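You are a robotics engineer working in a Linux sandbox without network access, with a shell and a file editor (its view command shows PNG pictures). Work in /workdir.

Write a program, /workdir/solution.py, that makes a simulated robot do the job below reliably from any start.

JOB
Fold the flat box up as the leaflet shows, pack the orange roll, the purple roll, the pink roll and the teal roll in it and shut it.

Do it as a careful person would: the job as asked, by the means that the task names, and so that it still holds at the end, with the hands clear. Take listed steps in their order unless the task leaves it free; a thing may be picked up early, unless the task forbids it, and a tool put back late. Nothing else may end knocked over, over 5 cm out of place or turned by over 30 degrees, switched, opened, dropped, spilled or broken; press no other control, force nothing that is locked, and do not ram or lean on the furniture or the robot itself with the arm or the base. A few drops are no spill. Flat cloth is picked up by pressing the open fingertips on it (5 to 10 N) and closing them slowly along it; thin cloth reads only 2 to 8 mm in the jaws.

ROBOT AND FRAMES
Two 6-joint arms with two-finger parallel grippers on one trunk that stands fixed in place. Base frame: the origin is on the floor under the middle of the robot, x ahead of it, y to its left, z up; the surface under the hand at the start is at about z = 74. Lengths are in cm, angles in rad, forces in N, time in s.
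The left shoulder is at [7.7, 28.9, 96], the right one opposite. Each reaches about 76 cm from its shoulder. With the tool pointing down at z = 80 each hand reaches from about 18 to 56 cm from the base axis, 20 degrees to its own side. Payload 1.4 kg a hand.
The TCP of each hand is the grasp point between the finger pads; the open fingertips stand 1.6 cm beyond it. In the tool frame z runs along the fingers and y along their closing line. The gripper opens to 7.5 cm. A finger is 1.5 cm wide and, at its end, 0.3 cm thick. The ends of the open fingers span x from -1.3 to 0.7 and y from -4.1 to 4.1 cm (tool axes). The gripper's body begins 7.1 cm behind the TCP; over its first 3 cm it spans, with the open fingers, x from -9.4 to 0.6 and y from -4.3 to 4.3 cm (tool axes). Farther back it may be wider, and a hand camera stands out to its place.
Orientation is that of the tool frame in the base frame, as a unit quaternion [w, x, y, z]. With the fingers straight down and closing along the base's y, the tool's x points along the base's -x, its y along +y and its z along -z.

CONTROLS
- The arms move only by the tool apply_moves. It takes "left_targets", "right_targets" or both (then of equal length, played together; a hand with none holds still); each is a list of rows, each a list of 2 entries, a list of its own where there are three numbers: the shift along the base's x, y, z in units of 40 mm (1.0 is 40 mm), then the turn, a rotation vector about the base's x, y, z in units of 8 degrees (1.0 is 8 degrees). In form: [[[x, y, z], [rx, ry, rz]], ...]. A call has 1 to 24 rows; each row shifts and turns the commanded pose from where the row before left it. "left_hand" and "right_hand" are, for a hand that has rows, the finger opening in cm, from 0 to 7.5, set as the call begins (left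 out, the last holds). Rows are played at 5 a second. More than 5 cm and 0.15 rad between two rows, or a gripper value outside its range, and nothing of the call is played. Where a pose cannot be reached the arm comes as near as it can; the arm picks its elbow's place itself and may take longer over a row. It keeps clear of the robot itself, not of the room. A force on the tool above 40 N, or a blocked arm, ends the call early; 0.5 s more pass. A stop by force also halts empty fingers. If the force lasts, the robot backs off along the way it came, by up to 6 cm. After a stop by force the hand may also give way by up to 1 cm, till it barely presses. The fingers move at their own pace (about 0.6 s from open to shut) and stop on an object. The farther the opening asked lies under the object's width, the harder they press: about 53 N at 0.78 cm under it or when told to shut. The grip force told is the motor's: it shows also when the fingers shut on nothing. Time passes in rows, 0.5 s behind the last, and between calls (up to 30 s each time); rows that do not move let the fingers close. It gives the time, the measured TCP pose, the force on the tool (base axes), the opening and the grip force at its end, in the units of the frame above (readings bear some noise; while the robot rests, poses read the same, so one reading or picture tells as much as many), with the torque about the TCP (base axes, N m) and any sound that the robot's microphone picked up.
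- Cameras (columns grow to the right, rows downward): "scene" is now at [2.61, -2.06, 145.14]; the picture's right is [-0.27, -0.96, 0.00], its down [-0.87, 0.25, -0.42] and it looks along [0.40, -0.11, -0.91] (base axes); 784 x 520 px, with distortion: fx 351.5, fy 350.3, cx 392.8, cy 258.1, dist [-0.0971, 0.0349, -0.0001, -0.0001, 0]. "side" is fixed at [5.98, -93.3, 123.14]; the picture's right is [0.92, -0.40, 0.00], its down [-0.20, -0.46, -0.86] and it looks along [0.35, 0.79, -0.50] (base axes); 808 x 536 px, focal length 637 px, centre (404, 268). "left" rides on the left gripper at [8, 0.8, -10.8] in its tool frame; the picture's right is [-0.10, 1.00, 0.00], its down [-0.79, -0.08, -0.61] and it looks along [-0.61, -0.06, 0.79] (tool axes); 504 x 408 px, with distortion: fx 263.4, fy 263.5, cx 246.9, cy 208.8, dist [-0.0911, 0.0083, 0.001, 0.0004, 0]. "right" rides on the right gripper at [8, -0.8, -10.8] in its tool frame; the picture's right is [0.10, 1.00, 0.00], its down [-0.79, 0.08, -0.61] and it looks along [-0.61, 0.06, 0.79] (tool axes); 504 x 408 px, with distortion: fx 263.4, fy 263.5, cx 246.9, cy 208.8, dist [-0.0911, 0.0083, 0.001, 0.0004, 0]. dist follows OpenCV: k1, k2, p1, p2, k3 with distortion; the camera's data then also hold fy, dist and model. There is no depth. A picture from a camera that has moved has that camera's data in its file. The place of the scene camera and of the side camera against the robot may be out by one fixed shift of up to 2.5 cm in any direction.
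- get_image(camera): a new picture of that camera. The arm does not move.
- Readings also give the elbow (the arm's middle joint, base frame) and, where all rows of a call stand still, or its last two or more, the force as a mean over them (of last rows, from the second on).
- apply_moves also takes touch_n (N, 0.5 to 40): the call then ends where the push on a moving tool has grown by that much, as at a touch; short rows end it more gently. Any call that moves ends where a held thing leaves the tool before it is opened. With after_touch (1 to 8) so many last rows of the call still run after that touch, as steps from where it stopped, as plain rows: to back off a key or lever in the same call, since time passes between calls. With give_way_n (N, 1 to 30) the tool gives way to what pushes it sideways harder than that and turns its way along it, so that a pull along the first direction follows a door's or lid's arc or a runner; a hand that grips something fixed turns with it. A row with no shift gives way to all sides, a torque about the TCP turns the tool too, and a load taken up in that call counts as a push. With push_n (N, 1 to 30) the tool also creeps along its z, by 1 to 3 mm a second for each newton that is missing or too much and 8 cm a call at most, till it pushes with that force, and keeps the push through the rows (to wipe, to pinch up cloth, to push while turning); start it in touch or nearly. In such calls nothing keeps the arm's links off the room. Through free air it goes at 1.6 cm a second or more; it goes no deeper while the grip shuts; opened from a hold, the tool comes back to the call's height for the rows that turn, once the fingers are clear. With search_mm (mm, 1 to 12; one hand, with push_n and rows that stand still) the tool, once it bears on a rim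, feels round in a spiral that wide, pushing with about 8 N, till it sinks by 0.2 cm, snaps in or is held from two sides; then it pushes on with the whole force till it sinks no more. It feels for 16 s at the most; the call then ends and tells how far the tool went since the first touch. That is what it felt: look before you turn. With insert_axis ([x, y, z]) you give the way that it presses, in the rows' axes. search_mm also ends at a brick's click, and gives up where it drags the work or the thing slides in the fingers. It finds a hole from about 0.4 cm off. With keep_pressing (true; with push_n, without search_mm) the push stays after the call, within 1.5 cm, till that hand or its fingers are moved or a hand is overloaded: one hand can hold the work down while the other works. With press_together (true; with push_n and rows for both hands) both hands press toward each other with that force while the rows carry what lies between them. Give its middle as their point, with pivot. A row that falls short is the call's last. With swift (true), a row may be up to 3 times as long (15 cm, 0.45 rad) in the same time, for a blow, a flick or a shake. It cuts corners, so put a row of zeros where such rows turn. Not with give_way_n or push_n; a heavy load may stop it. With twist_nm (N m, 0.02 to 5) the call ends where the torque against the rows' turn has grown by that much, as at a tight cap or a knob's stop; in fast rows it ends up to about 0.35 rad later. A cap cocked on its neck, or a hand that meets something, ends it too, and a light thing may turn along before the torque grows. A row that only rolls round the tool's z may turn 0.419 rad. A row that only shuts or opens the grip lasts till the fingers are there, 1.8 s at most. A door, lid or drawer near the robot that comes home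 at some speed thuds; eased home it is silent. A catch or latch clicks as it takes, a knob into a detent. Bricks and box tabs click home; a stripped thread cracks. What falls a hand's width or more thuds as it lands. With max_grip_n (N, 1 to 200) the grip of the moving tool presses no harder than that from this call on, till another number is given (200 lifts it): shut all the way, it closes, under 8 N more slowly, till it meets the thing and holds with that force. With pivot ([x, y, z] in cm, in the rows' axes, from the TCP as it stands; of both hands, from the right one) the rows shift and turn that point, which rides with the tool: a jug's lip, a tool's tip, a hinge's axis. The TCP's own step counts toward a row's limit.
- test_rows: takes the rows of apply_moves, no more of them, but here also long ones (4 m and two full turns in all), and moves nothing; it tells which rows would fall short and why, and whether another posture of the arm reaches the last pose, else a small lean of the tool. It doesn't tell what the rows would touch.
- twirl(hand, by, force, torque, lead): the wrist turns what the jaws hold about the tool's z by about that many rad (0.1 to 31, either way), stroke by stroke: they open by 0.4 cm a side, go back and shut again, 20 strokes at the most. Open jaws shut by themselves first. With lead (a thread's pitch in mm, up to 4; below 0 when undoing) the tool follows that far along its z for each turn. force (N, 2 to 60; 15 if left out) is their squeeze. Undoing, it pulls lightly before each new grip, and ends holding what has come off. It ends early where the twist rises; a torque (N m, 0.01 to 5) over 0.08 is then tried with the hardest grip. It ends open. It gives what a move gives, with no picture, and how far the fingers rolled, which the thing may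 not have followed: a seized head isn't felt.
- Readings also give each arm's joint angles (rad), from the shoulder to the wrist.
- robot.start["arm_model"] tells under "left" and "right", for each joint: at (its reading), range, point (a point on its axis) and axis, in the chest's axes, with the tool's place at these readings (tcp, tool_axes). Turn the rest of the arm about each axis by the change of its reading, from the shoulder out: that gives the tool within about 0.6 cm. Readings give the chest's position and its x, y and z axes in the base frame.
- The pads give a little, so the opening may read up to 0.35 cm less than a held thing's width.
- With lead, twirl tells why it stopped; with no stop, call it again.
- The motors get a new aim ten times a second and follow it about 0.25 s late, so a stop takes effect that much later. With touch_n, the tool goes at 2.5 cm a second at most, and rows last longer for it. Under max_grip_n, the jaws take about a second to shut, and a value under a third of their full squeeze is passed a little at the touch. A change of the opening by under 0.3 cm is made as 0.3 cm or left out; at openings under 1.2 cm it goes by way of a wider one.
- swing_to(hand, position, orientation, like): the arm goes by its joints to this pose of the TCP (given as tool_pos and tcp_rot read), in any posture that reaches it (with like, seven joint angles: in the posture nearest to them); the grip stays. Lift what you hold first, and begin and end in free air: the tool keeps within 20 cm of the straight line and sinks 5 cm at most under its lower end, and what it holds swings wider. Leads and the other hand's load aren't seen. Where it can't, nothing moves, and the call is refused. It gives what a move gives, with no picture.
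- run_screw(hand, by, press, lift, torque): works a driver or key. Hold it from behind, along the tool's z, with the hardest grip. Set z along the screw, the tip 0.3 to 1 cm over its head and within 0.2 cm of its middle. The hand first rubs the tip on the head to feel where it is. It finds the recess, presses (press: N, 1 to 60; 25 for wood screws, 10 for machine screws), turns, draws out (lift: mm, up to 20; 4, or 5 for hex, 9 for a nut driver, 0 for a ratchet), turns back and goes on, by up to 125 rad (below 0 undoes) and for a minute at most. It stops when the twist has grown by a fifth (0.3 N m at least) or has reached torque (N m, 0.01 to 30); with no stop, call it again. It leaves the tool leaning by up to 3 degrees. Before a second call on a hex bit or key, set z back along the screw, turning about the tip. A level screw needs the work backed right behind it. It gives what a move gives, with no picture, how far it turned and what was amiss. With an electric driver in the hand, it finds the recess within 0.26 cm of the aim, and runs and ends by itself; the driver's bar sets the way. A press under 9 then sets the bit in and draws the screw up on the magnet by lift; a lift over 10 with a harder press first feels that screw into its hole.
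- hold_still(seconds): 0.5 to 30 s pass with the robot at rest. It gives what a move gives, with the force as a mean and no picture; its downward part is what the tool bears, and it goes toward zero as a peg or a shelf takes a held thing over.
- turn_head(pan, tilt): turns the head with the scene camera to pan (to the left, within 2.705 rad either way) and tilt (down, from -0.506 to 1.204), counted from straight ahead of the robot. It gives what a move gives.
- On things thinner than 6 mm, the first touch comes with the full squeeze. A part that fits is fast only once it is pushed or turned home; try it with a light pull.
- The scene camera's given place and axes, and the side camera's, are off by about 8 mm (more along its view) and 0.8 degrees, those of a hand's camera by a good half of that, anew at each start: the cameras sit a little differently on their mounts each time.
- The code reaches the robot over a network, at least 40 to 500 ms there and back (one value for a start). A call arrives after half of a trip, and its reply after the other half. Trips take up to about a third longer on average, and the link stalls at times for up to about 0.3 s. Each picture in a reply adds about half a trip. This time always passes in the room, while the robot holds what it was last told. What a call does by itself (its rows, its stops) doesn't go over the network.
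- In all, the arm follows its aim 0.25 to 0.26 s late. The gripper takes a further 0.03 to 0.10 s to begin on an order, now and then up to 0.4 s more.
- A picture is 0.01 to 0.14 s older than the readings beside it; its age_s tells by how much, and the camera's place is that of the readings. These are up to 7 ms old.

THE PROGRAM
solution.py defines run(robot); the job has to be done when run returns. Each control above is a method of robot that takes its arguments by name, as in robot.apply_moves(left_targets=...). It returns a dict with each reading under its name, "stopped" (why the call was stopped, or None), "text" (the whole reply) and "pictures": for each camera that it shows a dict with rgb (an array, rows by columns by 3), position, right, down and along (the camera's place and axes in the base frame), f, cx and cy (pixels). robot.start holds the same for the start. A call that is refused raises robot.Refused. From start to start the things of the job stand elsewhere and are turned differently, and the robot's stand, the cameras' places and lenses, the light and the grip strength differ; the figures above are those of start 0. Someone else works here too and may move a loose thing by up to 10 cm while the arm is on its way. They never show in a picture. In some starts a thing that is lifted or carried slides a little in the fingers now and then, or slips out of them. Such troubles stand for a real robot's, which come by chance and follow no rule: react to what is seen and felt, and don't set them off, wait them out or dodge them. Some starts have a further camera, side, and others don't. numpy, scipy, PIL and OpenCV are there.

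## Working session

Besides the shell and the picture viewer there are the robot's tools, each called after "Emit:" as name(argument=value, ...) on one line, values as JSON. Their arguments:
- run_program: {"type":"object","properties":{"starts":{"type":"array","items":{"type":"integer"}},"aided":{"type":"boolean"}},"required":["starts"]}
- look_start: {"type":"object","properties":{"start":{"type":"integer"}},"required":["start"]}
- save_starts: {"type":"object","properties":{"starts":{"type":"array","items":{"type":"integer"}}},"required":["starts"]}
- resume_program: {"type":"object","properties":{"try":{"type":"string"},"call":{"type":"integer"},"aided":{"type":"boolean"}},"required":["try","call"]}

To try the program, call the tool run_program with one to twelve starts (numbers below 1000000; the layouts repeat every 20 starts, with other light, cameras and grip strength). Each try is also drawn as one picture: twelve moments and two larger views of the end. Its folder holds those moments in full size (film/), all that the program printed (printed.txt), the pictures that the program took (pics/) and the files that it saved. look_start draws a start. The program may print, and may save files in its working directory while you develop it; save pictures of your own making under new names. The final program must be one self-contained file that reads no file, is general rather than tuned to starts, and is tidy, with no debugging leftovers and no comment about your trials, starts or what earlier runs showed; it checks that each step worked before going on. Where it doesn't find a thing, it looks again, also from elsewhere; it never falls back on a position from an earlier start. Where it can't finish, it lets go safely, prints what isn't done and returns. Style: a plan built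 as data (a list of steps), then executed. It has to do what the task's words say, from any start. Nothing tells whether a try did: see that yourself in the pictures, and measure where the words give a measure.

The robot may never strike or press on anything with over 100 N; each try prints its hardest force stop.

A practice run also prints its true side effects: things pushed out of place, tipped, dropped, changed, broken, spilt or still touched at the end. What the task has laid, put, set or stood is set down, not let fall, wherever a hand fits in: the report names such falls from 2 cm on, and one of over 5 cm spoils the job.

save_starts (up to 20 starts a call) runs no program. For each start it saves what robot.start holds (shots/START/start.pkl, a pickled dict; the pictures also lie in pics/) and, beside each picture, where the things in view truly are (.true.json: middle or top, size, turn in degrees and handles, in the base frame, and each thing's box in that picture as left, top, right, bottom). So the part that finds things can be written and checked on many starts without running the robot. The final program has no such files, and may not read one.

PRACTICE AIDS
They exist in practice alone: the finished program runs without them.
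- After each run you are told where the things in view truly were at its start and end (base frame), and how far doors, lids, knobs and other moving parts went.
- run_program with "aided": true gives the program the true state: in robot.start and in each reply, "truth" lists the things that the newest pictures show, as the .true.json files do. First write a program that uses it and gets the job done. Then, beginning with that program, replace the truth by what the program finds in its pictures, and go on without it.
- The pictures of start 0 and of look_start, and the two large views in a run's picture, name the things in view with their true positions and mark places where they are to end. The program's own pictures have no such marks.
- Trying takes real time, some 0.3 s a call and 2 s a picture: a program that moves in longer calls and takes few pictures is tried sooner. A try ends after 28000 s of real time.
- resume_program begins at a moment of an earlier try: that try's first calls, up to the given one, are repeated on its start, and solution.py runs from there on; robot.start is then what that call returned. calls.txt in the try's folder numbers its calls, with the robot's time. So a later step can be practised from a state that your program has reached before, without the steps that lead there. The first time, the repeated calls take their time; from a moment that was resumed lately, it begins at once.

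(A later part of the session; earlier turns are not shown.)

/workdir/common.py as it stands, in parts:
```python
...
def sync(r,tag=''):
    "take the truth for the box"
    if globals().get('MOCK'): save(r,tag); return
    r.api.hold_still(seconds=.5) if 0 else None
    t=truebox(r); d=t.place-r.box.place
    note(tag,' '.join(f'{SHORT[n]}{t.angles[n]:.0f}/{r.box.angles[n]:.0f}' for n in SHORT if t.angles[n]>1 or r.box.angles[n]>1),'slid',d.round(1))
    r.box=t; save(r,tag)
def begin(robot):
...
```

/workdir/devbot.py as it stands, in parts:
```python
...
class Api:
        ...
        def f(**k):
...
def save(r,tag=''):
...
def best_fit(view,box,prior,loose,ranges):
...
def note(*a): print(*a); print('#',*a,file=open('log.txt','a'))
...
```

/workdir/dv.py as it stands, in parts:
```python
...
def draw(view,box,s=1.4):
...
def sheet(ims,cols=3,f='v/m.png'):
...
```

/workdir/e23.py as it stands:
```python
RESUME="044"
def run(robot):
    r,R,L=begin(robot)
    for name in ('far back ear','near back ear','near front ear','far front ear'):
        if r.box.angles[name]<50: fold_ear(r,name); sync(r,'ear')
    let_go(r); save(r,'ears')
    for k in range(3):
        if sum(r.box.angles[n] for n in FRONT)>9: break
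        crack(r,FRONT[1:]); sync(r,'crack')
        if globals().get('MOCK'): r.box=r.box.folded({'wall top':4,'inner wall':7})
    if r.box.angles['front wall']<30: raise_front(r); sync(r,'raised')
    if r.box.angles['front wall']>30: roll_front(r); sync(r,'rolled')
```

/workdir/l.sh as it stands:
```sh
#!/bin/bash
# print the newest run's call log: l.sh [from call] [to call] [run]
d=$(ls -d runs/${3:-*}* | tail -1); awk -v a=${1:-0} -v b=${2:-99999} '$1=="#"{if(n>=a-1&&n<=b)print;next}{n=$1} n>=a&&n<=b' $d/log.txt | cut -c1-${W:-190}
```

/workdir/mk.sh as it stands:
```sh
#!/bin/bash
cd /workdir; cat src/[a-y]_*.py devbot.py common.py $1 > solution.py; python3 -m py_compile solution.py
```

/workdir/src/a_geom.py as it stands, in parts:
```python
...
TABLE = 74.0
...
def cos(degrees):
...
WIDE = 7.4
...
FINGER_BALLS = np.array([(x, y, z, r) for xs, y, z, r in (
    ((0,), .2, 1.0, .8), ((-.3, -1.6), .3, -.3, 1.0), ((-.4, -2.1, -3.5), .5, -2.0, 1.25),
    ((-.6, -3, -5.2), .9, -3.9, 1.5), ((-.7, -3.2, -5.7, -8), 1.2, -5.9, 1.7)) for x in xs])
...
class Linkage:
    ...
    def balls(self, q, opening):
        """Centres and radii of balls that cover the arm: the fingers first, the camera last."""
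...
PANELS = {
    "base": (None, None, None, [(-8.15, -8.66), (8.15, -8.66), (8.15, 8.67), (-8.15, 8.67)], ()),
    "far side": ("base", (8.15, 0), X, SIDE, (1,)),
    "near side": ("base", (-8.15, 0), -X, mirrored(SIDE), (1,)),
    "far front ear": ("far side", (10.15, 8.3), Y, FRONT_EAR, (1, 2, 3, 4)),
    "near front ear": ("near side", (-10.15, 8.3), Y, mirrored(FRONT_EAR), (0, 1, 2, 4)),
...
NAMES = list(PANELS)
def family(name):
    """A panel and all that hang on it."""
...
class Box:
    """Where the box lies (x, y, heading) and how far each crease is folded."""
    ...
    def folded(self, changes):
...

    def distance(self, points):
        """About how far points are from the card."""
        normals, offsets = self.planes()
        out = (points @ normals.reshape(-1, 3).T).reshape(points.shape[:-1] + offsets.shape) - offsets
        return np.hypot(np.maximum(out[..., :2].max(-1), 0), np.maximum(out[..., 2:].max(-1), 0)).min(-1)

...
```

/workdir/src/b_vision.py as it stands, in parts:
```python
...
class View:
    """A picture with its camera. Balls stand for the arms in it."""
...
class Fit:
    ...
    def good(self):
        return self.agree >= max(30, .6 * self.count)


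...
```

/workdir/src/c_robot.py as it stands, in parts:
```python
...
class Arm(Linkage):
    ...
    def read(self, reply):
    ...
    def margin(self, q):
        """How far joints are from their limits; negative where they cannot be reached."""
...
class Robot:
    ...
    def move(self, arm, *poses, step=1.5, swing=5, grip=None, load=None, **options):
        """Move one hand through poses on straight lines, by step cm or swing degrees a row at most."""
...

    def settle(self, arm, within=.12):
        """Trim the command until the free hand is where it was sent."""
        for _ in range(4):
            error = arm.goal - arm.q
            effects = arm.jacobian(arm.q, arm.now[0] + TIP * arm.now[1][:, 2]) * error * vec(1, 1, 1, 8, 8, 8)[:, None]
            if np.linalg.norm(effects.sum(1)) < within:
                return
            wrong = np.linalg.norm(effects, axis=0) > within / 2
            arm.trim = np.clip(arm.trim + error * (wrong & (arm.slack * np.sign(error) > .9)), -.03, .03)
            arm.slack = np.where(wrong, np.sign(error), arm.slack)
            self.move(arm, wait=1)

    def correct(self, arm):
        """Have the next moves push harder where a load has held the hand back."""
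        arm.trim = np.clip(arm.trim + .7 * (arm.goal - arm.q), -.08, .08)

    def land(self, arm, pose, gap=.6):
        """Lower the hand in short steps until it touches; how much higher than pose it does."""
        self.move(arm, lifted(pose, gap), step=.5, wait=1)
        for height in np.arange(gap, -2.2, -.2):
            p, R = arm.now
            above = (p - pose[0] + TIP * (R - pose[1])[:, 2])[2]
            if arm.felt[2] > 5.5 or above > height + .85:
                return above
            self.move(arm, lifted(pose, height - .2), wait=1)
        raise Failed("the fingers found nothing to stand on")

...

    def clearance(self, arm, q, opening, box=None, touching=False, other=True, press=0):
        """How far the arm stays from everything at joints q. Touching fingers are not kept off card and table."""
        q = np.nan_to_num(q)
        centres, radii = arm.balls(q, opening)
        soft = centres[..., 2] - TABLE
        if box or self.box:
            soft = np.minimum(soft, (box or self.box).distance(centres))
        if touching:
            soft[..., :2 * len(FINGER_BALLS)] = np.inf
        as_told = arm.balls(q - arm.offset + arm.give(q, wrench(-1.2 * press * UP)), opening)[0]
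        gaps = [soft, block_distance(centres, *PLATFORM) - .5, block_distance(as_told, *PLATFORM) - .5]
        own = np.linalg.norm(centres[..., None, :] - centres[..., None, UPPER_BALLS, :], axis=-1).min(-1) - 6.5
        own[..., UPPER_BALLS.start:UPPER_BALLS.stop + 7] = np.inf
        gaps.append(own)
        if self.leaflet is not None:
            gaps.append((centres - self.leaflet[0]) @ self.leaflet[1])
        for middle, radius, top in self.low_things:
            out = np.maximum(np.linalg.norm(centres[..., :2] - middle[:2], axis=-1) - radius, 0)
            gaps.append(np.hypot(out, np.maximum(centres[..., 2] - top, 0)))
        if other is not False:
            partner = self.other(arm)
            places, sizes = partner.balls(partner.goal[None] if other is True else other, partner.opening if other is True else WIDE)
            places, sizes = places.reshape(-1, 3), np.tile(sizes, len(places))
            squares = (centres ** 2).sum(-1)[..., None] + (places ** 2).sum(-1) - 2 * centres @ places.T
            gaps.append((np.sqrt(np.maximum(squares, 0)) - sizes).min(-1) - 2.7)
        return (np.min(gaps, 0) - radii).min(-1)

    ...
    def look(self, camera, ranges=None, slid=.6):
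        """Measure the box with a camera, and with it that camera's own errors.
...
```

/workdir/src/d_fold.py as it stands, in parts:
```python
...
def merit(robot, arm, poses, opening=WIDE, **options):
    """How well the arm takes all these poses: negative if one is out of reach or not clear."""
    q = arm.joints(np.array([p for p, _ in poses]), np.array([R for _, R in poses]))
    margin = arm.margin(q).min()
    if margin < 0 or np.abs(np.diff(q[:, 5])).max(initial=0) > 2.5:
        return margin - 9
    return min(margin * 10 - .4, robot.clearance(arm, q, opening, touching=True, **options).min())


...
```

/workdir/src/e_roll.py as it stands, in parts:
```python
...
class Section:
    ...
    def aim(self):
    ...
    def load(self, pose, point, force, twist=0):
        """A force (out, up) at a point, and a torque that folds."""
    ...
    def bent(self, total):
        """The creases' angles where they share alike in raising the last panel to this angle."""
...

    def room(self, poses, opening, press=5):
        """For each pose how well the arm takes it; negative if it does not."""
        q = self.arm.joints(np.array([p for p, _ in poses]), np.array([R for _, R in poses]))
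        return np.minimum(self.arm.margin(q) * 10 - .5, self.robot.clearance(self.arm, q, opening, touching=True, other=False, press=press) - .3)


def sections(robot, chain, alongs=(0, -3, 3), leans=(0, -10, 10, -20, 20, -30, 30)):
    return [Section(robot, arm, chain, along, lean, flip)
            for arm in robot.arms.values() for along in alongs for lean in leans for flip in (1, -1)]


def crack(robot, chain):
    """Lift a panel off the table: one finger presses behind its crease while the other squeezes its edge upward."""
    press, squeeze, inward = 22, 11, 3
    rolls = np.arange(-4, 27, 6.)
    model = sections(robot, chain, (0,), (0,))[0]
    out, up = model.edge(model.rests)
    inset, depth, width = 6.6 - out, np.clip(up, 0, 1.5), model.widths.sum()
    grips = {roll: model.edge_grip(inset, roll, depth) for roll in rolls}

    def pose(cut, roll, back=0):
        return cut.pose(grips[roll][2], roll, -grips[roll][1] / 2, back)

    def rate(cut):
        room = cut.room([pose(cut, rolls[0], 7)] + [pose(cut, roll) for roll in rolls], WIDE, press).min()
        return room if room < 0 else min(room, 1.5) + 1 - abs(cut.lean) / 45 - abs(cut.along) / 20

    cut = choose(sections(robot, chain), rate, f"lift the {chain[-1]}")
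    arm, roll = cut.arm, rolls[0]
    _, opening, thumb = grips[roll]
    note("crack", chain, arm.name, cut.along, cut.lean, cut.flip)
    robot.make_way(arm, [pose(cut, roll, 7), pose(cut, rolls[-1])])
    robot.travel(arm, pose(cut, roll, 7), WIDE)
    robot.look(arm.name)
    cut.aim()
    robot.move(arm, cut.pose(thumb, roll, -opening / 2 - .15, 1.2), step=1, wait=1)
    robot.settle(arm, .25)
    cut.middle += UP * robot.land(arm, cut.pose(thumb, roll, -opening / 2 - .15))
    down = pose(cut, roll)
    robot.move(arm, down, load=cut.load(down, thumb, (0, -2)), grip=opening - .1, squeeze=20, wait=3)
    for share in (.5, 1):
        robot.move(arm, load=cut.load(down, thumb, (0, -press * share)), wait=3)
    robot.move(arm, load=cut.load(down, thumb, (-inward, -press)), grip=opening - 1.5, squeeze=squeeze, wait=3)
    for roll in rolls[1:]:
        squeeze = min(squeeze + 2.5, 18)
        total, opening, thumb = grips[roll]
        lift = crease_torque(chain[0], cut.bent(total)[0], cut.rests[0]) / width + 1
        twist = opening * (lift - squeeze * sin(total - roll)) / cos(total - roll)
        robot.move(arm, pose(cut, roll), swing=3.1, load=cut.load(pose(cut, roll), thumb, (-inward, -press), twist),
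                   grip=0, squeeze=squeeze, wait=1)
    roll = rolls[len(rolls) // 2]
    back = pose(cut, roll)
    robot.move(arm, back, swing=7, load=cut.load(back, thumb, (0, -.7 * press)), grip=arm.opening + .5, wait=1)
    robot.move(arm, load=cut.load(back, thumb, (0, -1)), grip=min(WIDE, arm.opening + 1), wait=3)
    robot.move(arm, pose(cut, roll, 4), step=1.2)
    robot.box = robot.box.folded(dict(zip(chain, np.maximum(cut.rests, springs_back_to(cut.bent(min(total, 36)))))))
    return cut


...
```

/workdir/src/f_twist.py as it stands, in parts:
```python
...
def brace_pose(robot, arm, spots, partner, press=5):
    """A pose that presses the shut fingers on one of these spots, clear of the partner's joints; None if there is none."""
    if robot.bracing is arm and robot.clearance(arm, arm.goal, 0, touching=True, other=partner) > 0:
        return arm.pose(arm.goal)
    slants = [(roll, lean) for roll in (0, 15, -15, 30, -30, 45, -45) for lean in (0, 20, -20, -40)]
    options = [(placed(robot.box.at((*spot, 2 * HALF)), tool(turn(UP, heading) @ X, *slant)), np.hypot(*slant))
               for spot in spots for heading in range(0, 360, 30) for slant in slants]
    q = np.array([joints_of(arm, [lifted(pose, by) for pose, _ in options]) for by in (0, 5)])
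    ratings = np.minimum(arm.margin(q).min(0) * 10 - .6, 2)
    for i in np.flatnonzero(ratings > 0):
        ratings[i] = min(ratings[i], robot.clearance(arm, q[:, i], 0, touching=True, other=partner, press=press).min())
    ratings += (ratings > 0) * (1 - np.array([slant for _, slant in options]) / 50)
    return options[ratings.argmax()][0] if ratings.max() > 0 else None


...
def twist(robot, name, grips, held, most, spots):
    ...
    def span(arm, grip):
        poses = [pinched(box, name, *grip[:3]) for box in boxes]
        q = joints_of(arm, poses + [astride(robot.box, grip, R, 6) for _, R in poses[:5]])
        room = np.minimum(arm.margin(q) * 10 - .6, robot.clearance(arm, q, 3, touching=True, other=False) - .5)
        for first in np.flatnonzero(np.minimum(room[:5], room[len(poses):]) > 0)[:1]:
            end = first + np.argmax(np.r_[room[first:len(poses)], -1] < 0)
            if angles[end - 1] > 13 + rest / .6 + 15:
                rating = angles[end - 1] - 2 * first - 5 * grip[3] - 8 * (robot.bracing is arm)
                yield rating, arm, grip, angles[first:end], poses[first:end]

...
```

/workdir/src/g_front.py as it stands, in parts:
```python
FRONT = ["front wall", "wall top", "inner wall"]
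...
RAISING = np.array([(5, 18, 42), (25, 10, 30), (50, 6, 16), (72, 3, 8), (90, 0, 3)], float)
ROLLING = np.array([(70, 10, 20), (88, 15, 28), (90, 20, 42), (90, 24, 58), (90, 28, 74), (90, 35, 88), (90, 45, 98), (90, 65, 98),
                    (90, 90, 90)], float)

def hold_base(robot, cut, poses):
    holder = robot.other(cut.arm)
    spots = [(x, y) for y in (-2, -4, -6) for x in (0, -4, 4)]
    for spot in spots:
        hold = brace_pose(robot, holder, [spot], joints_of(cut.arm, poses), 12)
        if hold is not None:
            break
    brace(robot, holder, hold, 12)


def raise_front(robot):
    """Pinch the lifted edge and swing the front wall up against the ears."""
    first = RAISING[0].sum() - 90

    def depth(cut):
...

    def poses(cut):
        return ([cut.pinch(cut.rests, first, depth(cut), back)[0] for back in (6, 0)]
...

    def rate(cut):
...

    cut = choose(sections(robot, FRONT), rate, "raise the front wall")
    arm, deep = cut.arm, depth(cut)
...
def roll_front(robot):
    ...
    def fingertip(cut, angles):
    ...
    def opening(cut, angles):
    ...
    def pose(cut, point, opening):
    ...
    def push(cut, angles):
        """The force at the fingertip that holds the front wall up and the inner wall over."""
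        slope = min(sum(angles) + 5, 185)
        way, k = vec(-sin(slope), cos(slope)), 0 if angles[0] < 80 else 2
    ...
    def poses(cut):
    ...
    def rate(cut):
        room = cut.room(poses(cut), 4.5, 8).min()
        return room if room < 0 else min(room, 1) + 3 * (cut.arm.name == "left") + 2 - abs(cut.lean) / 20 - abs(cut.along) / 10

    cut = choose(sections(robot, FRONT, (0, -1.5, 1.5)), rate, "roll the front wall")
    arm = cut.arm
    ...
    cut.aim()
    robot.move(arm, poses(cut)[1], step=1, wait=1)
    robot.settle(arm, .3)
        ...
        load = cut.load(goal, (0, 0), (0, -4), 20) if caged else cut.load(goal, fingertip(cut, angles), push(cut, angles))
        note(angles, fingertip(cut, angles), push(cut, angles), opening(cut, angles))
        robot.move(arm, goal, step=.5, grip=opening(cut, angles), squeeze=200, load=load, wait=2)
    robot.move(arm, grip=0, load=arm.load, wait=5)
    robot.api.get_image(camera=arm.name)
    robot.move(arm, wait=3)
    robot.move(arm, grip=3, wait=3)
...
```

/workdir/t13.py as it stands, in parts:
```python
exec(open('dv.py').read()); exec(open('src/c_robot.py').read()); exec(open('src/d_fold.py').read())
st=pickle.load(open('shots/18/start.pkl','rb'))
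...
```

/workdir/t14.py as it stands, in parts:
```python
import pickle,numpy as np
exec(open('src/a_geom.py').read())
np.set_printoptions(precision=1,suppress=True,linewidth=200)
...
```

```bash
cd /workdir && ./l.sh 208 225 | cut -c1-120; echo; ./l.sh 238 250 | grep -v land| cut -c1-120;  ./l.sh 295 345 | grep -v "land" | cut -c1-140; ls runs/048*/pics | tail -3
```

```text
209 twist:1110 R5 e-0.3,-0.4,-0.1 r-1,1,0 F-5,-4,0 T0,9,-4 o5.5g0 | 
210 settle:641 R2 e0.2,0.0,-0.1 r0,0,0 F-5,-3,0 T0,3,-1 o5.5g0 | 
211 twist:1112 R6 e0.4,0.2,0.1 r0,-1,0 F0,0,2 T-1,5,0 o5.5g0 | 
212 twist:1113 R8 e0.3,0.4,0.2 r0,-1,0 F4,3,0 T-38,15,0 o0.2g58 | fs90 ffe14 B34.6,-15.3,-9.0
213 twist:1118 R7 e0.0,0.2,0.2 r0,0,0 F-4,-2,1 T-10,2,-5 o0.2g59 | ffe51
214 twist:1118 R6 e0.0,0.4,0.2 r0,-1,0 F-3,-1,1 T-16,8,0 o0.2g58 | fs91 ffe89
215 twist:1118 R2 e-0.1,0.4,0.2 r0,0,0 F-4,-1,2 T-16,6,-2 o0.2g59 | ffe96
216 twist:1118 R2 e-0.1,0.4,0.2 r0,0,0 F-5,-1,1 T-15,6,-7 o0.2g59 | ffe104
217 twist:1118 R2 e0.0,0.4,0.2 r0,-1,0 F-3,-1,2 T-21,9,-6 o0.2g59 | ffe112
218 twist:1118 R2 e-0.1,0.3,0.2 r0,0,0 F-5,-2,0 T-22,5,0 o0.2g59 | ffe119
219 twist:1118 R2 e0.0,0.4,0.2 r0,-1,0 F-5,-1,1 T-18,0,-4 o0.2g59 | ffe127
220 twist:1118 R2 e0.0,0.4,0.2 r0,-1,0 F-3,-2,3 T-20,-1,-5 o0.2g60 | ffe134
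221 twist:1118 R2 e0.2,0.6,0.2 r1,-1,0 F1,2,2 T-20,3,-3 o0.2g60 | ffe142
222 twist:1118 R2 e0.3,0.6,0.2 r1,-1,0 F3,3,3 T-27,-1,-3 o0.2g59 | ffe150
223 twist:1122 R13 e-0.8,0.1,-0.4 r0,1,2 F-5,-1,-1 T6,7,6 o0.2g59 | fs90 ffe84 fw-2 iw1
224 twist:1123 R4 e0.2,0.1,-0.1 r0,-1,1 F-4,-2,1 T3,2,4 o3.0g0 | fs76 ffe80
225 twist:1124 R3 e0.7,0.4,-0.1 r1,-2,1 F0,0,-2 T5,3,5 o3.0g0 | 
# ear fs76/73 ns76/74 ffe80/82 nfe80/80 fbe78/78 nbe79/79 slid [-0.6 -0.5 -1. ]

239 crack:939 R4 e0.3,0.4,-0.1 r1,-1,0 F3,3,-1 T4,5,-3 o6.4g0 | fw-1 B34.6,-15.6,-9.0
240 crack:941 R4 e0.4,0.5,0.1 r1,-1,0 F3,2,10 T34,-2,-9 o6.4g0 | 
241 crack:941 R4 e0.3,0.6,0.3 r2,0,0 F1,-2,20 T53,-13,-8 o6.4g0 | 
242 crack:942 R4 e0.6,0.6,0.4 r2,-1,0 F1,2,21 T3,-8,-13 o6.3g10 | 
243 crack:948 R3 e0.6,0.4,0.2 r1,-2,0 F1,5,21 T-69,-8,-7 o6.2g8 | wt4 iw3
244 crack:948 R3 e0.7,0.5,0.2 r1,-2,0 F1,5,21 T-65,-15,-11 o6.2g14 | wt9 iw8
245 crack:948 R3 e0.6,0.6,0.1 r1,-2,-1 F2,5,20 T-56,5,-19 o5.9g11 | wt13 iw13
246 crack:948 R3 e0.6,1.0,0.2 r2,-2,0 F0,4,24 T-27,-6,-4 o4.9g6 | ffe79 wt18
247 crack:948 R3 e0.5,0.6,-0.4 r0,-3,0 F0,4,20 T-32,-19,-4 o3.9g10 | ffe78 wt16 B34.7,-16.9,-8.0
248 crack:952 R3 e0.2,0.2,-0.4 r1,0,0 F0,-2,16 T-21,-2,11 o4.4g0 | ffe79 wt3 iw0
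249 crack:953 R4 e0.0,0.6,-0.5 r1,0,0 F0,0,2 T0,-2,2 o5.4g0 |  B34.7,-17.2,-8.0
250 crack:954 R4 e0.2,0.4,0.0 r0,0,0 F0,1,-2 T2,-1,-2 o5.4g0 | 
# crack fs76/74 ns76/76 ffe79/80 nfe80/80 fbe78/78 nbe79/79 wt3/3 iw0/3 slid [-0.5 -2.7 -0.9]
# crack ['wall top', 'inner wall'] right 0 0 1
302 brace:1061 R4 e0.1,0.1,0.0 r1,0,0 F3,2,7 T14,-2,-3 o0.0g15 | 
303 brace:1061 R4 e0.0,0.2,0.1 r1,-1,0 F2,2,10 T16,-3,-5 o0.0g14 | 
304 travel:722 L21 e-0.3,0.1,0.1 r0,1,0 F-3,2,1 T3,1,-5 o6.0g0 | 
306 take_edge:966 L5 e-0.1,0.2,0.0 r0,0,0 F0,0,2 T1,2,-3 o2.9g0 | 
312 take_edge:976 L5 e0.5,-0.3,0.6 r-1,0,1 F0,1,-1 T-15,0,8 o0.4g60 | fw1 wt21 iw18
313 take_edge:976 L5 e0.5,-0.2,0.4 r-1,0,1 F0,1,-1 T-15,0,10 o0.3g58 | fw9
314 take_edge:976 L5 e0.5,0.2,0.2 r0,0,1 F-1,3,-2 T-15,-18,16 o0.2g59 | fw14 wt23
315 steer:985 L5 e0.6,-0.2,0.1 r0,0,1 F1,2,-4 T-5,-5,6 o0.2g59 | fw30 wt19 iw13
316 steer:985 L4 e0.2,-0.3,-0.1 r-1,0,1 F-2,3,-4 T0,17,0 o0.2g59 | fw45 wt14 iw8
317 steer:985 L5 e0.1,0.0,-0.4 r0,0,1 F-4,5,-4 T2,-5,14 o0.2g60 | fw51 wt12 iw7
318 steer:985 L4 e0.1,0.0,-0.5 r0,0,1 F-4,5,-4 T0,-21,9 o0.2g59 | fw60 wt11 iw6
319 steer:985 L5 e0.1,0.4,-0.6 r1,0,1 F-4,6,-3 T3,-11,3 o0.2g59 | fs75 ns75 ffe82 nfe82 fw67
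320 steer:985 L5 e0.1,0.6,-0.4 r1,0,0 F-5,9,-3 T3,-19,-2 o0.2g59 | ffe87 nfe87 fw83 wt8 iw4
321 steer:985 L4 e0.8,-0.3,-0.2 r0,-1,1 F5,-3,-2 T10,-5,16 o0.2g59 | ffe82 nfe82 fw68 wt10 iw6
322 steer:985 L5 e0.9,-0.3,-0.1 r0,-1,1 F6,-4,-2 T4,24,12 o0.2g59 | ffe80 nfe80 fw54 iw8
323 raise_front:1181 L4 e0.4,-0.2,0.1 r-1,-1,0 F3,-3,-1 T2,-1,2 o3.0g0 | fw40
324 raise_front:1182 L4 e0.0,-0.2,-0.1 r0,0,0 F-1,-1,-2 T3,-5,4 o3.0g0 | 
# raised fs74/76 ns74/76 ffe80/79 nfe80/78 fbe78/78 nbe78/78 fw40/46 wt10/6 iw7/10 slid [-0.3 -0.9 -1.3]
# roll left 0 -10 1
325 travel:722 L6 e-0.1,0.2,0.1 r0,0,0 F-4,4,-1 T-6,1,1 o4.5g0 | 
327 roll_front:1225 L7 e-0.1,-0.1,0.1 r0,0,0 F0,-2,2 T-3,6,1 o4.5g0 | 
# [70.   14.31 20.  ] [1.07 6.83] [-2.26 -0.79] 4.5
328 roll_front:1231 L15 e0.2,-0.7,0.3 r-1,-1,0 F-5,7,0 T-8,-1,-5 o4.5g0 | fs74 ns74 ffe85 nfe85 fw78 wt14 iw10
# [88. 15. 28.] [-1.43  6.63] [-5.64 -5.84] 4.5
329 roll_front:1231 L8 e0.3,-1.5,-0.7 r-3,-1,0 F-4,8,3 T-5,-3,-2 o4.5g0 | fs72 ns72 ffe114 nfe114 fw96 wt27 iw17
# [90. 20. 42.] [-2.3   5.97] [-3.17 -7.47] 4.5
330 roll_front:1231 L5 e0.2,-1.3,-0.8 r-2,-1,1 F-3,7,5 T-14,2,2 o4.5g0 | fs71 ns71 ffe116 nfe116 wt42
# [90. 24. 58.] [-2.71  5.16] [-0.42 -8.1 ] 4.5
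331 roll_front:1231 L4 e0.3,-1.0,-0.3 r-2,0,1 F-2,4,6 T-25,4,-6 o4.5g0 | ffe118 nfe118 fw97 iw21
# [90. 28. 74.] [-2.83  4.26] [ 0.69 -7.91] 4.5
332 roll_front:1231 L4 e1.0,-1.7,1.0 r-4,-2,1 F3,-3,15 T-28,7,-7 o4.5g1 | fs73 ns73 ffe119 nfe120 wt40 iw30
# [90. 35. 88.] [-2.65  3.34] [ 0.74 -8.48] 3.1501001070867796
333 roll_front:1231 L5 e0.7,-1.5,1.3 r-3,-1,1 F1,0,11 T-15,9,-4 o3.1g1 | fs74 ns74 ffe121 nfe121 wt42 iw33
# [90. 45. 98.] [-2.22  2.55] [  0.92 -10.51] 2.7249608221011608
334 roll_front:1231 L4 e0.6,-1.6,1.8 r-4,-2,1 F-2,2,10 T-21,6,3 o2.7g0 | ffe122 nfe122 iw35
# [90. 65. 98.] [-1.63  1.87] [  1.44 -16.4 ] 2.134109983780675
335 roll_front:1231 L4 e0.9,-2.3,2.7 r-5,-3,0 F0,-3,8 T-3,0,6 o2.2g2 | fs75 ns76 fw96 wt44
# [90. 90. 90.] [-0.98  1.39] [  3.37 -38.56] 1.4800000000000002
336 roll_front:1231 L4 e1.1,-2.9,3.4 r-6,-3,0 F1,-5,9 T1,7,6 o1.5g2 | ffe118 nfe118 fw93 wt46
337 roll_front:1232 L6 e1.1,-3.0,3.5 r-7,-3,0 F1,-5,10 T-2,7,4 o0.0g46 | ffe115 nfe115 wt48 iw34
339 roll_front:1234 L4 e0.9,-2.9,3.3 r-6,-3,0 F-1,-5,7 T1,2,6 o0.0g45 | 
340 roll_front:1235 L4 e0.6,-1.8,3.2 r-4,-2,0 F0,2,2 T-6,-1,-2 o3.0g0 | ffe114 fw95 wt46 iw29
377_left.png
390_left.json
390_left.png
```

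```bash
cd /workdir && ls runs/048*/film; python3 - <<'EOF'
import cv2,glob
im=cv2.imread(glob.glob('runs/048*/film.png')[0]); cv2.imwrite('v/m.png',im[600:])
EOF
```

```text
00_357s.png
01_376s.png
02_396s.png
03_418s.png
04_440s.png
05_464s.png
06_464s.png
07_490s.png
08_517s.png
09_545s.png
10_576s.png
11_598s.png
```

View /workdir/v/m.png

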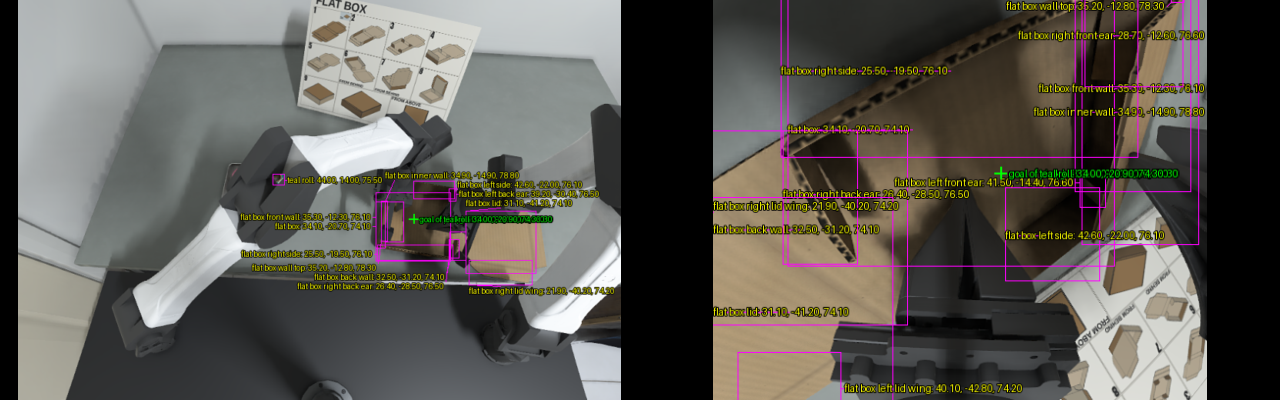

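```bash
cd /workdir && python3 - <<'EOF'
s=open('src/c_robot.py').read()
s=s.replace('''    def settle(self, arm, within=.12):
        """Trim the command until the free hand is where it was sent."""
        for _ in range(4):''','''    def settle(self, arm, within=.12, tries=4, most=.03):
        """Trim the command until the hand is where it was sent."""
        for _ in range(tries):''').replace("(arm.slack * np.sign(error) > .9)), -.03, .03)","(arm.slack * np.sign(error) > .9)), -most, most)").replace("""np.sign(error), arm.slack)
            self.move(arm, wait=1)""","""np.sign(error), arm.slack)
            self.move(arm, load=arm.load, wait=1)""")
old=s[s.index("    def correct(self"):s.index("    def land(self")]
s=s.replace(old,"")
open('src/c_robot.py','w').write(s)

s=open('src/e_roll.py').read()
s=s.replace("rolls = np.arange(-4, 27, 6.)","rolls = np.arange(-4, 39, 6.)")
s=s.replace("""        room = cut.room([pose(cut, rolls[0], 7)] + [pose(cut, roll) for roll in rolls], WIDE, press).min()
        return room if room < 0 else min(room, 1.5) + 1 - abs(cut.lean) / 45 - abs(cut.along) / 20
""","""        rooms = np.minimum.accumulate(cut.room([pose(cut, rolls[0], 7)] + [pose(cut, roll) for roll in rolls], WIDE, press))[1:]
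        cut.rolls, room = rolls[rooms > 0], rooms[-3]
        return room if room < 0 else min(room, 1.5) + len(cut.rolls) / 2 - abs(cut.lean) / 45 - abs(cut.along) / 20
""")
s=s.replace("    arm, roll = cut.arm, rolls[0]\n","    arm, rolls, roll = cut.arm, cut.rolls, rolls[0]\n")
s=s.replace("        squeeze = min(squeeze + 2.5, 18)\n","")
s=s.replace("cut.bent(min(total, 36))","cut.bent(min(total, 45))")
s=s.replace('note("crack", chain, arm.name, cut.along, cut.lean, cut.flip)','note("crack", chain, arm.name, cut.along, cut.lean, cut.flip, rolls[-1])')
open('src/e_roll.py','w').write(s)

s=open('src/g_front.py').read()
old=s[s.index("ROLLING = "):s.index("def hold_base")]
s=s.replace(old,'''ROLLING = np.array([(70, 10, 20), (85, 20, 22), (85, 35, 30), (78, 45, 42), (76, 50, 58), (76, 52, 74), (78, 56, 86), (84, 66, 92),
                    (90, 90, 90)], float)


''')
s=s.replace("""load=load, wait=2)
    robot.move(arm, grip=0""","""load=load, wait=2)
        if 140 < angles.sum() < 230:
            robot.settle(arm, .4, 3, .06)
    robot.move(arm, grip=0""")
s=s.replace("        note(angles, fingertip(cut, angles), push(cut, angles), opening(cut, angles))\n","        note(angles)\n")
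s=s.replace("slope = min(sum(angles) + 5, 185)","slope = min(sum(angles) + 15, 185)")
open('src/g_front.py','w').write(s)
EOF
sed -i 's/RESUME="044"/RESUME="048"/' e23.py; ./mk.sh e23.py && python3 mock.py 18 227 | grep -v '^\['
```

```text
== ears: call 227
crack ['wall top', 'inner wall'] right 0 0 1 38.0
== crack: call 251
raise left 0 0 1 0.7
brace right [ 0.  -2.   0.3] [ 0.2  0.5 -0.9]
== raised: call 282
roll left 0 0 1
== rolled: call 299
```

Emit:
resume_program(try="048_start18", call=227, aided=true)

```text
start 18: the program crashed; ended at 554 s after 83 calls; force stops 0; side effects: roll box is still touched; picture: runs/049_start18/film.png
truly, at the start (base frame, cm): flat box middle [39.5, -10.4, 74.1], turned 173.0 degrees; orange roll middle [35.6, 22.7, 75.5], turned -141.0 degrees; flat box inside top [39.4, -10.5, 74.3], turned 173.0 degrees; purple roll middle [35.4, 14.1, 75.5], turned -106.0 degrees; pink roll middle [44.2, 22.6, 75.5], turned -71.0 degrees; teal roll middle [44.0, 14.0, 75.5], turned -36.0 degrees; flat box right side middle [29.4, -9.2, 74.1], turned to 0.0 degrees (shut 90.0, open 0.0); flat box right front ear middle [30.7, 1.5, 74.1], turned to 0.0 degrees (shut 90.0, open 0.0); label roll tray middle [39.8, 18.4, 74.6], turned -91.0 degrees; flat box right back ear middle [28.2, -19.7, 74.1], turned to 0.0 degrees (shut 90.0, open 0.0); flat box front wall middle [40.7, 0.2, 74.1], turned to -0.0 degrees (shut 90.0, open 0.0); flat box wall top middle [40.9, 2.5, 74.1], turned to 0.0 degrees (shut 90.0, open 0.0); flat box back wall middle [38.2, -20.9, 74.1], turned to -0.0 degrees (shut 90.0, open 0.0); flat box inner wall middle [41.2, 4.7, 74.1], turned to 0.0 degrees (shut 90.0, open 0.0); flat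 box right lid wing middle [27.9, -30.2, 74.1], turned to 0.0 degrees (shut 90.0, open 0.0); flat box left side middle [49.5, -11.5, 74.1], turned to 0.0 degrees (shut 90.0, open 0.0)
truly, at the end (base frame, cm): flat box middle [34.1, -18.4, 74.1], turned 171.0 degrees; orange roll middle [35.6, 22.7, 75.5], turned -141.0 degrees; flat box inside top [34.1, -18.5, 74.3], turned 171.0 degrees; purple roll middle [35.4, 14.1, 75.5], turned -106.0 degrees; pink roll middle [44.2, 22.6, 75.5], turned -71.0 degrees; teal roll middle [44.0, 14.0, 75.5], turned -36.0 degrees; flat box back wall middle [32.6, -28.9, 74.1], turned to 0.0 degrees (shut 90.0, open 0.0); flat box right back ear middle [26.3, -26.1, 76.6], turned to 78.2 degrees (shut 90.0, open 0.0); flat box inner wall middle [36.0, -5.5, 78.8], turned to 8.3 degrees (shut 90.0, open 0.0); flat box right side middle [25.5, -17.1, 76.0], turned to 74.3 degrees (shut 90.0, open 0.0); flat box left back ear middle [39.4, -28.1, 76.6], turned to 77.5 degrees (shut 90.0, open 0.0); flat box wall top middle [35.9, -6.6, 76.8], turned to 16.7 degrees (shut 90.0, open 0.0); flat box left side middle [42.8, -19.7, 76.0], turned to 72.6 degrees (shut 90.0, open 0.0); flat box front wall middle [35.6, -8.3, 75.4], turned to 38.0 degrees (shut 90.0, open 0.0); flat box right front ear middle [29.1, -8.8, 76.7], turned to 79.8 degrees (shut 90.0, open 0.0); flat box left front ear middle [41.8, -10.7, 76.7], turned to 80.5 degrees (shut 90.0, open 0.0)
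truly, parts that move: flat box right side turns from 90 (shut) to 0 (open) degrees: 0 at the start, 0 to 76.1 on the way, 74.3 at the end; flat box right front ear turns from 90 (shut) to 0 (open) degrees: 0 at the start, 0 to 86.1 on the way, 79.8 at the end; flat box right back ear turns from 90 (shut) to 0 (open) degrees: 0 at the start, 0 to 78.8 on the way, 78.2 at the end; flat box front wall turns from 90 (shut) to 0 (open) degrees: -0 at the start, -1.9 to 79.8 on the way, 38 at the end; flat box wall top turns from 90 (shut) to 0 (open) degrees: 0 at the start, -0.1 to 35.7 on the way, 16.7 at the end; flat box back wall turns from 90 (shut) to 0 (open) degrees: -0 at the start, -0.2 to 0.1 on the way, 0 at the end; flat box inner wall turns from 90 (shut) to 0 (open) degrees: 0 at the start, -1 to 22.4 on the way, 8.3 at the end; flat box right lid wing turns from 90 (shut) to 0 (open) degrees: 0 at the start, 0 to 0.5 on the way, 0.5 at the end
== ears: call 227
crack ['wall top', 'inner wall'] right 0 0 1 38.0
KEY 231 taken 
crack fs75/74 ns76/75 ffe70/80 nfe80/80 fbe78/78 nbe78/79 wt6/6 iw-1/6 slid [-0.6 -2.1 -1.9]
== crack: call 251
crack ['wall top', 'inner wall'] right 0 0 1 38.0
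crack fs75/74 ns76/75 ffe64/69 nfe79/80 fbe78/78 nbe78/78 wt13/8 iw-1/4 slid [-0.9 -2.5 -2. ]
== crack: call 273
raise left -3 0 1 1.0
brace right [-0.  -2.   0.3] [ 0.2  0.5 -0.9]
raised fs73/75 ns74/75 ffe80/64 nfe80/78 fbe78/78 nbe78/78 fw38/46 wt17/12 iw8/10 slid [-0.3 -1.  -1.7]
== raised: call 308
roll left -1.5 0 1
Traceback (most recent call last):
  File "solution.py", line 1358, in run
    if r.box.angles['front wall']>30: roll_front(r); sync(r,'rolled')
                                      ~~~~~~~~~~^^^
  File "solution.py", line 1219, in roll_front
    robot.look(arm.name)
    ~~~~~~~~~~^^^^^^^^^^
  File "solution.py", line 772, in look
    raise Failed("the box is not seen where it should be")
<run_path>.Failed: the box is not seen where it should be
```

```bash
cd /workdir && ./l.sh 238 273 | grep -v land| cut -c1-120; cat > lk.py <<'EOF'
# show a saved look with the believed box drawn: lk.py run call [call...]
from dv import *
ims=[]
for n in sys.argv[2:]:
    d,place,angles,prior,loose,ranges,true,fresh=pickle.load(open(glob.glob(f'runs/{sys.argv[1]}*/look_{int(n):03d}.pkl')[0],'rb'))
    v=View.__new__(View); v.__dict__.update(d); sm=cv2.GaussianBlur(v.rgb.astype(np.float32),(0,0),.7); v.brown,v.light=sm[...,0]-sm[...,2],sm.mean(-1)
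    box=Box(place,angles); f=best_fit(v,box,prior,loose,ranges)
    print(n,f.agree,f.count,f.change[:3],np.degrees(f.change[3:]),{k:(round(f.box.angles[k]),round(true[k])) for k in list(loose)+list(ranges) if abs(f.box.angles[k]-true[k])>2.5})
    ims+=[draw(f.view,f.box,1.2)]
sheet(ims,min(2,len(ims)))
EOF
ls runs/049*/look*; python3 lk.py 049 310
```

```text
238 crack:936 R4 e0.4,0.4,0.0 r1,-1,0 F2,4,2 T9,3,-8 o6.4g0 | 
239 crack:938 R4 e0.4,0.5,0.1 r2,-1,0 F2,1,11 T32,1,-3 o6.4g0 | 
240 crack:938 R4 e0.3,0.6,0.4 r2,0,0 F0,-1,21 T39,0,-1 o6.4g0 | fw-0
241 crack:939 R4 e0.7,0.6,0.5 r3,-1,0 F3,3,22 T-29,8,9 o6.3g12 | 
242 crack:944 R3 e0.6,0.4,0.3 r1,-2,0 F1,5,22 T-68,-9,0 o6.3g10 | wt4 iw4
243 crack:944 R3 e0.7,0.5,0.2 r1,-2,0 F2,5,21 T-61,-10,-8 o6.2g7 | wt9 iw8
244 crack:944 R3 e0.5,0.6,0.0 r1,-2,0 F0,5,19 T-45,-3,-5 o5.7g11 | wt13 iw13 B34.6,-15.6,-9.0
245 crack:944 R3 e0.8,0.8,0.1 r2,-2,0 F2,6,20 T-43,-3,-16 o5.4g7 | wt19
246 crack:944 R3 e0.5,0.6,-0.4 r1,-3,0 F1,6,14 T-10,-7,-12 o4.5g8 | ffe76 wt21 iw12 B34.7,-16.4,-9.0
247 crack:944 R3 e0.5,-0.4,-1.0 r-2,-3,0 F1,6,15 T14,0,-9 o2.1g0 | ffe74 wt6 iw-1 B34.5,-16.8,-9.0
248 crack:944 R3 e0.5,-1.4,-1.8 r-4,-3,-1 F2,5,15 T12,-6,-6 o0.0g46 | 
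249 crack:948 R4 e0.2,-1.8,-1.2 r-3,0,0 F0,-4,17 T2,-13,3 o0.6g0 | ffe70
250 crack:949 R4 e-0.3,-0.9,-1.1 r-3,1,0 F-2,-2,0 T0,-4,2 o1.6g0 | 
251 crack:950 R4 e-0.1,-0.1,-0.4 r0,0,0 F2,2,0 T-3,-9,-5 o1.6g0 | 
# crack fs75/74 ns76/75 ffe70/80 nfe80/80 fbe78/78 nbe78/79 wt6/6 iw-1/6 slid [-0.6 -2.1 -1.9]
# crack ['wall top', 'inner wall'] right 0 0 1 38.0
252 travel:718 R15 e-0.2,-0.1,-0.2 r0,0,0 F0,0,1 T2,6,2 o7.4g0 | 
254 crack:932 R7 e-0.1,-0.1,-0.2 r0,0,0 F0,-1,1 T1,3,-3 o7.4g0 | 
260 crack:936 R4 e0.5,0.5,-0.1 r1,-1,0 F4,4,1 T12,0,-5 o6.5g0 | 
261 crack:938 R4 e0.3,0.5,0.1 r2,-1,0 F2,1,10 T28,4,-6 o6.4g0 | 
262 crack:938 R4 e0.3,0.6,0.3 r2,-1,0 F1,-2,20 T30,1,-5 o6.4g0 | 
263 crack:939 R4 e0.6,0.6,0.4 r2,-1,0 F1,3,21 T-13,2,-3 o6.2g13 | 
264 crack:944 R3 e0.6,0.5,0.2 r1,-2,0 F2,5,21 T-64,-10,-3 o6.1g12 | wt10 iw2
265 crack:944 R3 e0.6,0.5,0.2 r1,-2,0 F2,5,21 T-63,-4,-3 o6.1g8 | wt15 iw6
266 crack:944 R3 e0.6,0.7,0.1 r1,-2,0 F1,5,20 T-49,-9,-12 o5.8g10 | wt20 iw11
267 crack:944 R3 e0.6,0.7,-0.1 r1,-2,0 F1,6,18 T-29,-3,-13 o5.2g9 | wt24 iw13
268 crack:944 R3 e0.7,0.9,-0.1 r1,-3,0 F1,7,19 T-31,-3,-8 o4.7g8 | wt28 B34.4,-17.4,-9.0
269 crack:944 R3 e0.6,0.6,-0.3 r1,-3,0 F2,7,15 T-7,1,-10 o4.4g7 | wt32 B34.3,-17.9,-9.0
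270 crack:944 R3 e0.5,0.5,-0.4 r-1,-3,0 F0,8,17 T-11,-2,-14 o4.1g8 | wt34 B34.2,-18.4,-9.0
271 crack:948 R4 e0.3,0.2,-0.4 r0,-1,0 F-1,-1,16 T-19,-11,10 o4.5g0 | fs75 ffe64 wt13 iw-1
272 crack:949 R4 e0.2,0.5,-0.5 r0,0,0 F-1,0,2 T-2,-7,1 o5.5g0 | 
273 crack:950 R4 e0.1,0.2,-0.1 r0,-1,0 F3,2,-1 T0,-2,-4 o5.5g0 | 
# crack fs75/74 ns76/75 ffe64/69 nfe79/80 fbe78/78 nbe78/78 wt13/8 iw-1/4 slid [-0.9 -2.5 -2. ]
# raise left -3 0 1 1.0
# brace right [-0.  -2.   0.3] [ 0.2  0.5 -0.9]
runs/049_start18/look_231.pkl
runs/049_start18/look_253.pkl
runs/049_start18/look_286.pkl
runs/049_start18/look_310.pkl
310 88 152 [ 0.33 -0.89  0.01] [-0.21  0.   -1.68] {'front wall': (35, 38)}
```

View /workdir/v/m.png

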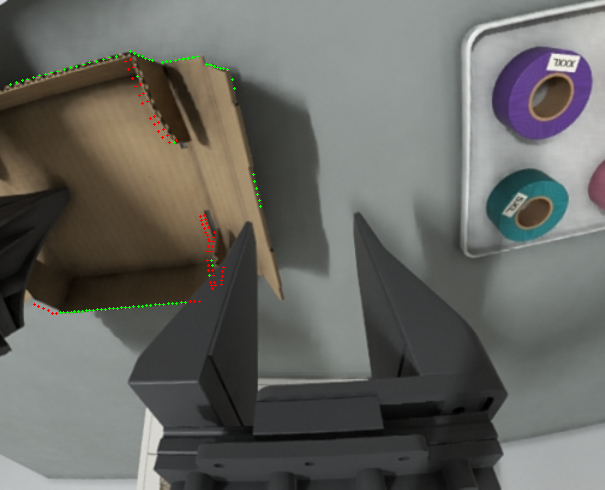

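```bash
cd /workdir && python3 - <<'EOF'
s=open('src/a_geom.py').read()
s=s.replace('''    def distance(self, points):
        """About how far points are from the card."""''','''    def distances(self, points):
        """About how far points are from each panel."""''').replace("np.maximum(out[..., 2:].max(-1), 0)).min(-1)","np.maximum(out[..., 2:].max(-1), 0))")
open('src/a_geom.py','w').write(s)
s=open('src/c_robot.py').read()
old=s[s.index("    def clearance(self"):s.index("        as_told = arm.balls")]
new='''    def clearance(self, arm, q, opening, box=None, touching=(), other=True, press=0):
        """How far the arm stays from everything at joints q. The fingers may be on the panels named in touching."""
        q = np.nan_to_num(q)
        centres, radii = arm.balls(q, opening)
        soft = centres[..., 2:] - TABLE
        if box or self.box:
            soft = np.concatenate([soft, (box or self.box).distances(centres)], -1)
        if touching:
            soft[..., :2 * len(FINGER_BALLS), :] += np.where(np.isin(["base"] + NAMES, ["base", *touching]), np.inf, 1)
        soft = soft.min(-1)
'''
s=s.replace(old,new)
open('src/c_robot.py','w').write(s)
s=open('src/d_fold.py').read()
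s=s.replace("robot.clearance(arm, q, opening, touching=True, **options)","robot.clearance(arm, q, opening, **{'touching': NAMES, **options})")
open('src/d_fold.py','w').write(s)
s=open('src/e_roll.py').read()
s=s.replace("""        return np.minimum(self.arm.margin(q) * 10 - .5, self.robot.clearance(self.arm, q, opening, touching=True, other=False, press=press) - .3)""",
"""        touching = [PANELS[self.chain[0]][0]] + family(self.chain[0]) + list(also)
        return np.minimum(self.arm.margin(q) * 10 - .5, self.robot.clearance(self.arm, q, opening, None, touching, False, press) - .3)""")
s=s.replace("def room(self, poses, opening, press=5):","def room(self, poses, opening, press=5, also=()):")
s=s.replace("alongs=(0, -3, 3)","alongs=(0, -1.5, 1.5, -3, 3)")
open('src/e_roll.py','w').write(s)
s=open('src/f_twist.py').read()
s=s.replace("robot.clearance(arm, arm.goal, 0, touching=True, other=partner)","robot.clearance(arm, arm.goal, 0, touching=NAMES, other=partner)")
s=s.replace("robot.clearance(arm, q[:, i], 0, touching=True, other=partner, press=press)","robot.clearance(arm, q[:, i], 0, None, flat, partner, press)")
s=s.replace("    ratings = np.minimum(arm.margin(q).min(0) * 10 - .6, 2)\n","    ratings = np.minimum(arm.margin(q).min(0) * 10 - .6, 2)\n    flat = [name for name, R in zip(NAMES, robot.box.turns) if R[2, 2] > cos(15)]\n")
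s=s.replace("robot.clearance(arm, q, 3, touching=True, other=False)","robot.clearance(arm, q, 3, None, [name, *held], False)")
open('src/f_twist.py','w').write(s)
s=open('src/g_front.py').read()
s=s.replace("room = cut.room(poses(cut), 4.5, 8).min()","room = cut.room(poses(cut), 4.5, 8, NAMES).min()")
s=s.replace("""    robot.look(arm.name)
    cut.aim()
    robot.move(arm, poses(cut)[1]""","""    robot.move(arm, poses(cut)[1]""")
s=s.replace("sections(robot, FRONT, (0, -1.5, 1.5))","sections(robot, FRONT)")
open('src/g_front.py','w').write(s)
s=open('src/b_vision.py').read()
s=s.replace("self.agree >= max(30, .6 * self.count)","self.agree >= max(30, .5 * self.count)")
open('src/b_vision.py','w').write(s)
s=open('common.py').read()
s=s.replace("r.box=t; save(r,tag)","r.box=t if np.hypot(*d[:2])>3.5 else r.box.folded(t.angles); save(r,tag)")
open('common.py','w').write(s)
EOF
./mk.sh e23.py && python3 mock.py 18 227 | grep -v '^\['
```

```text
== ears: call 227
crack ['wall top', 'inner wall'] right -1.5 0 1 38.0
== crack: call 251
raise left 0 0 1 0.7
brace right [-0.  -2.   0.3] [ 0.2  0.5 -0.9]
== raised: call 282
roll left 0 0 1
== rolled: call 298
```

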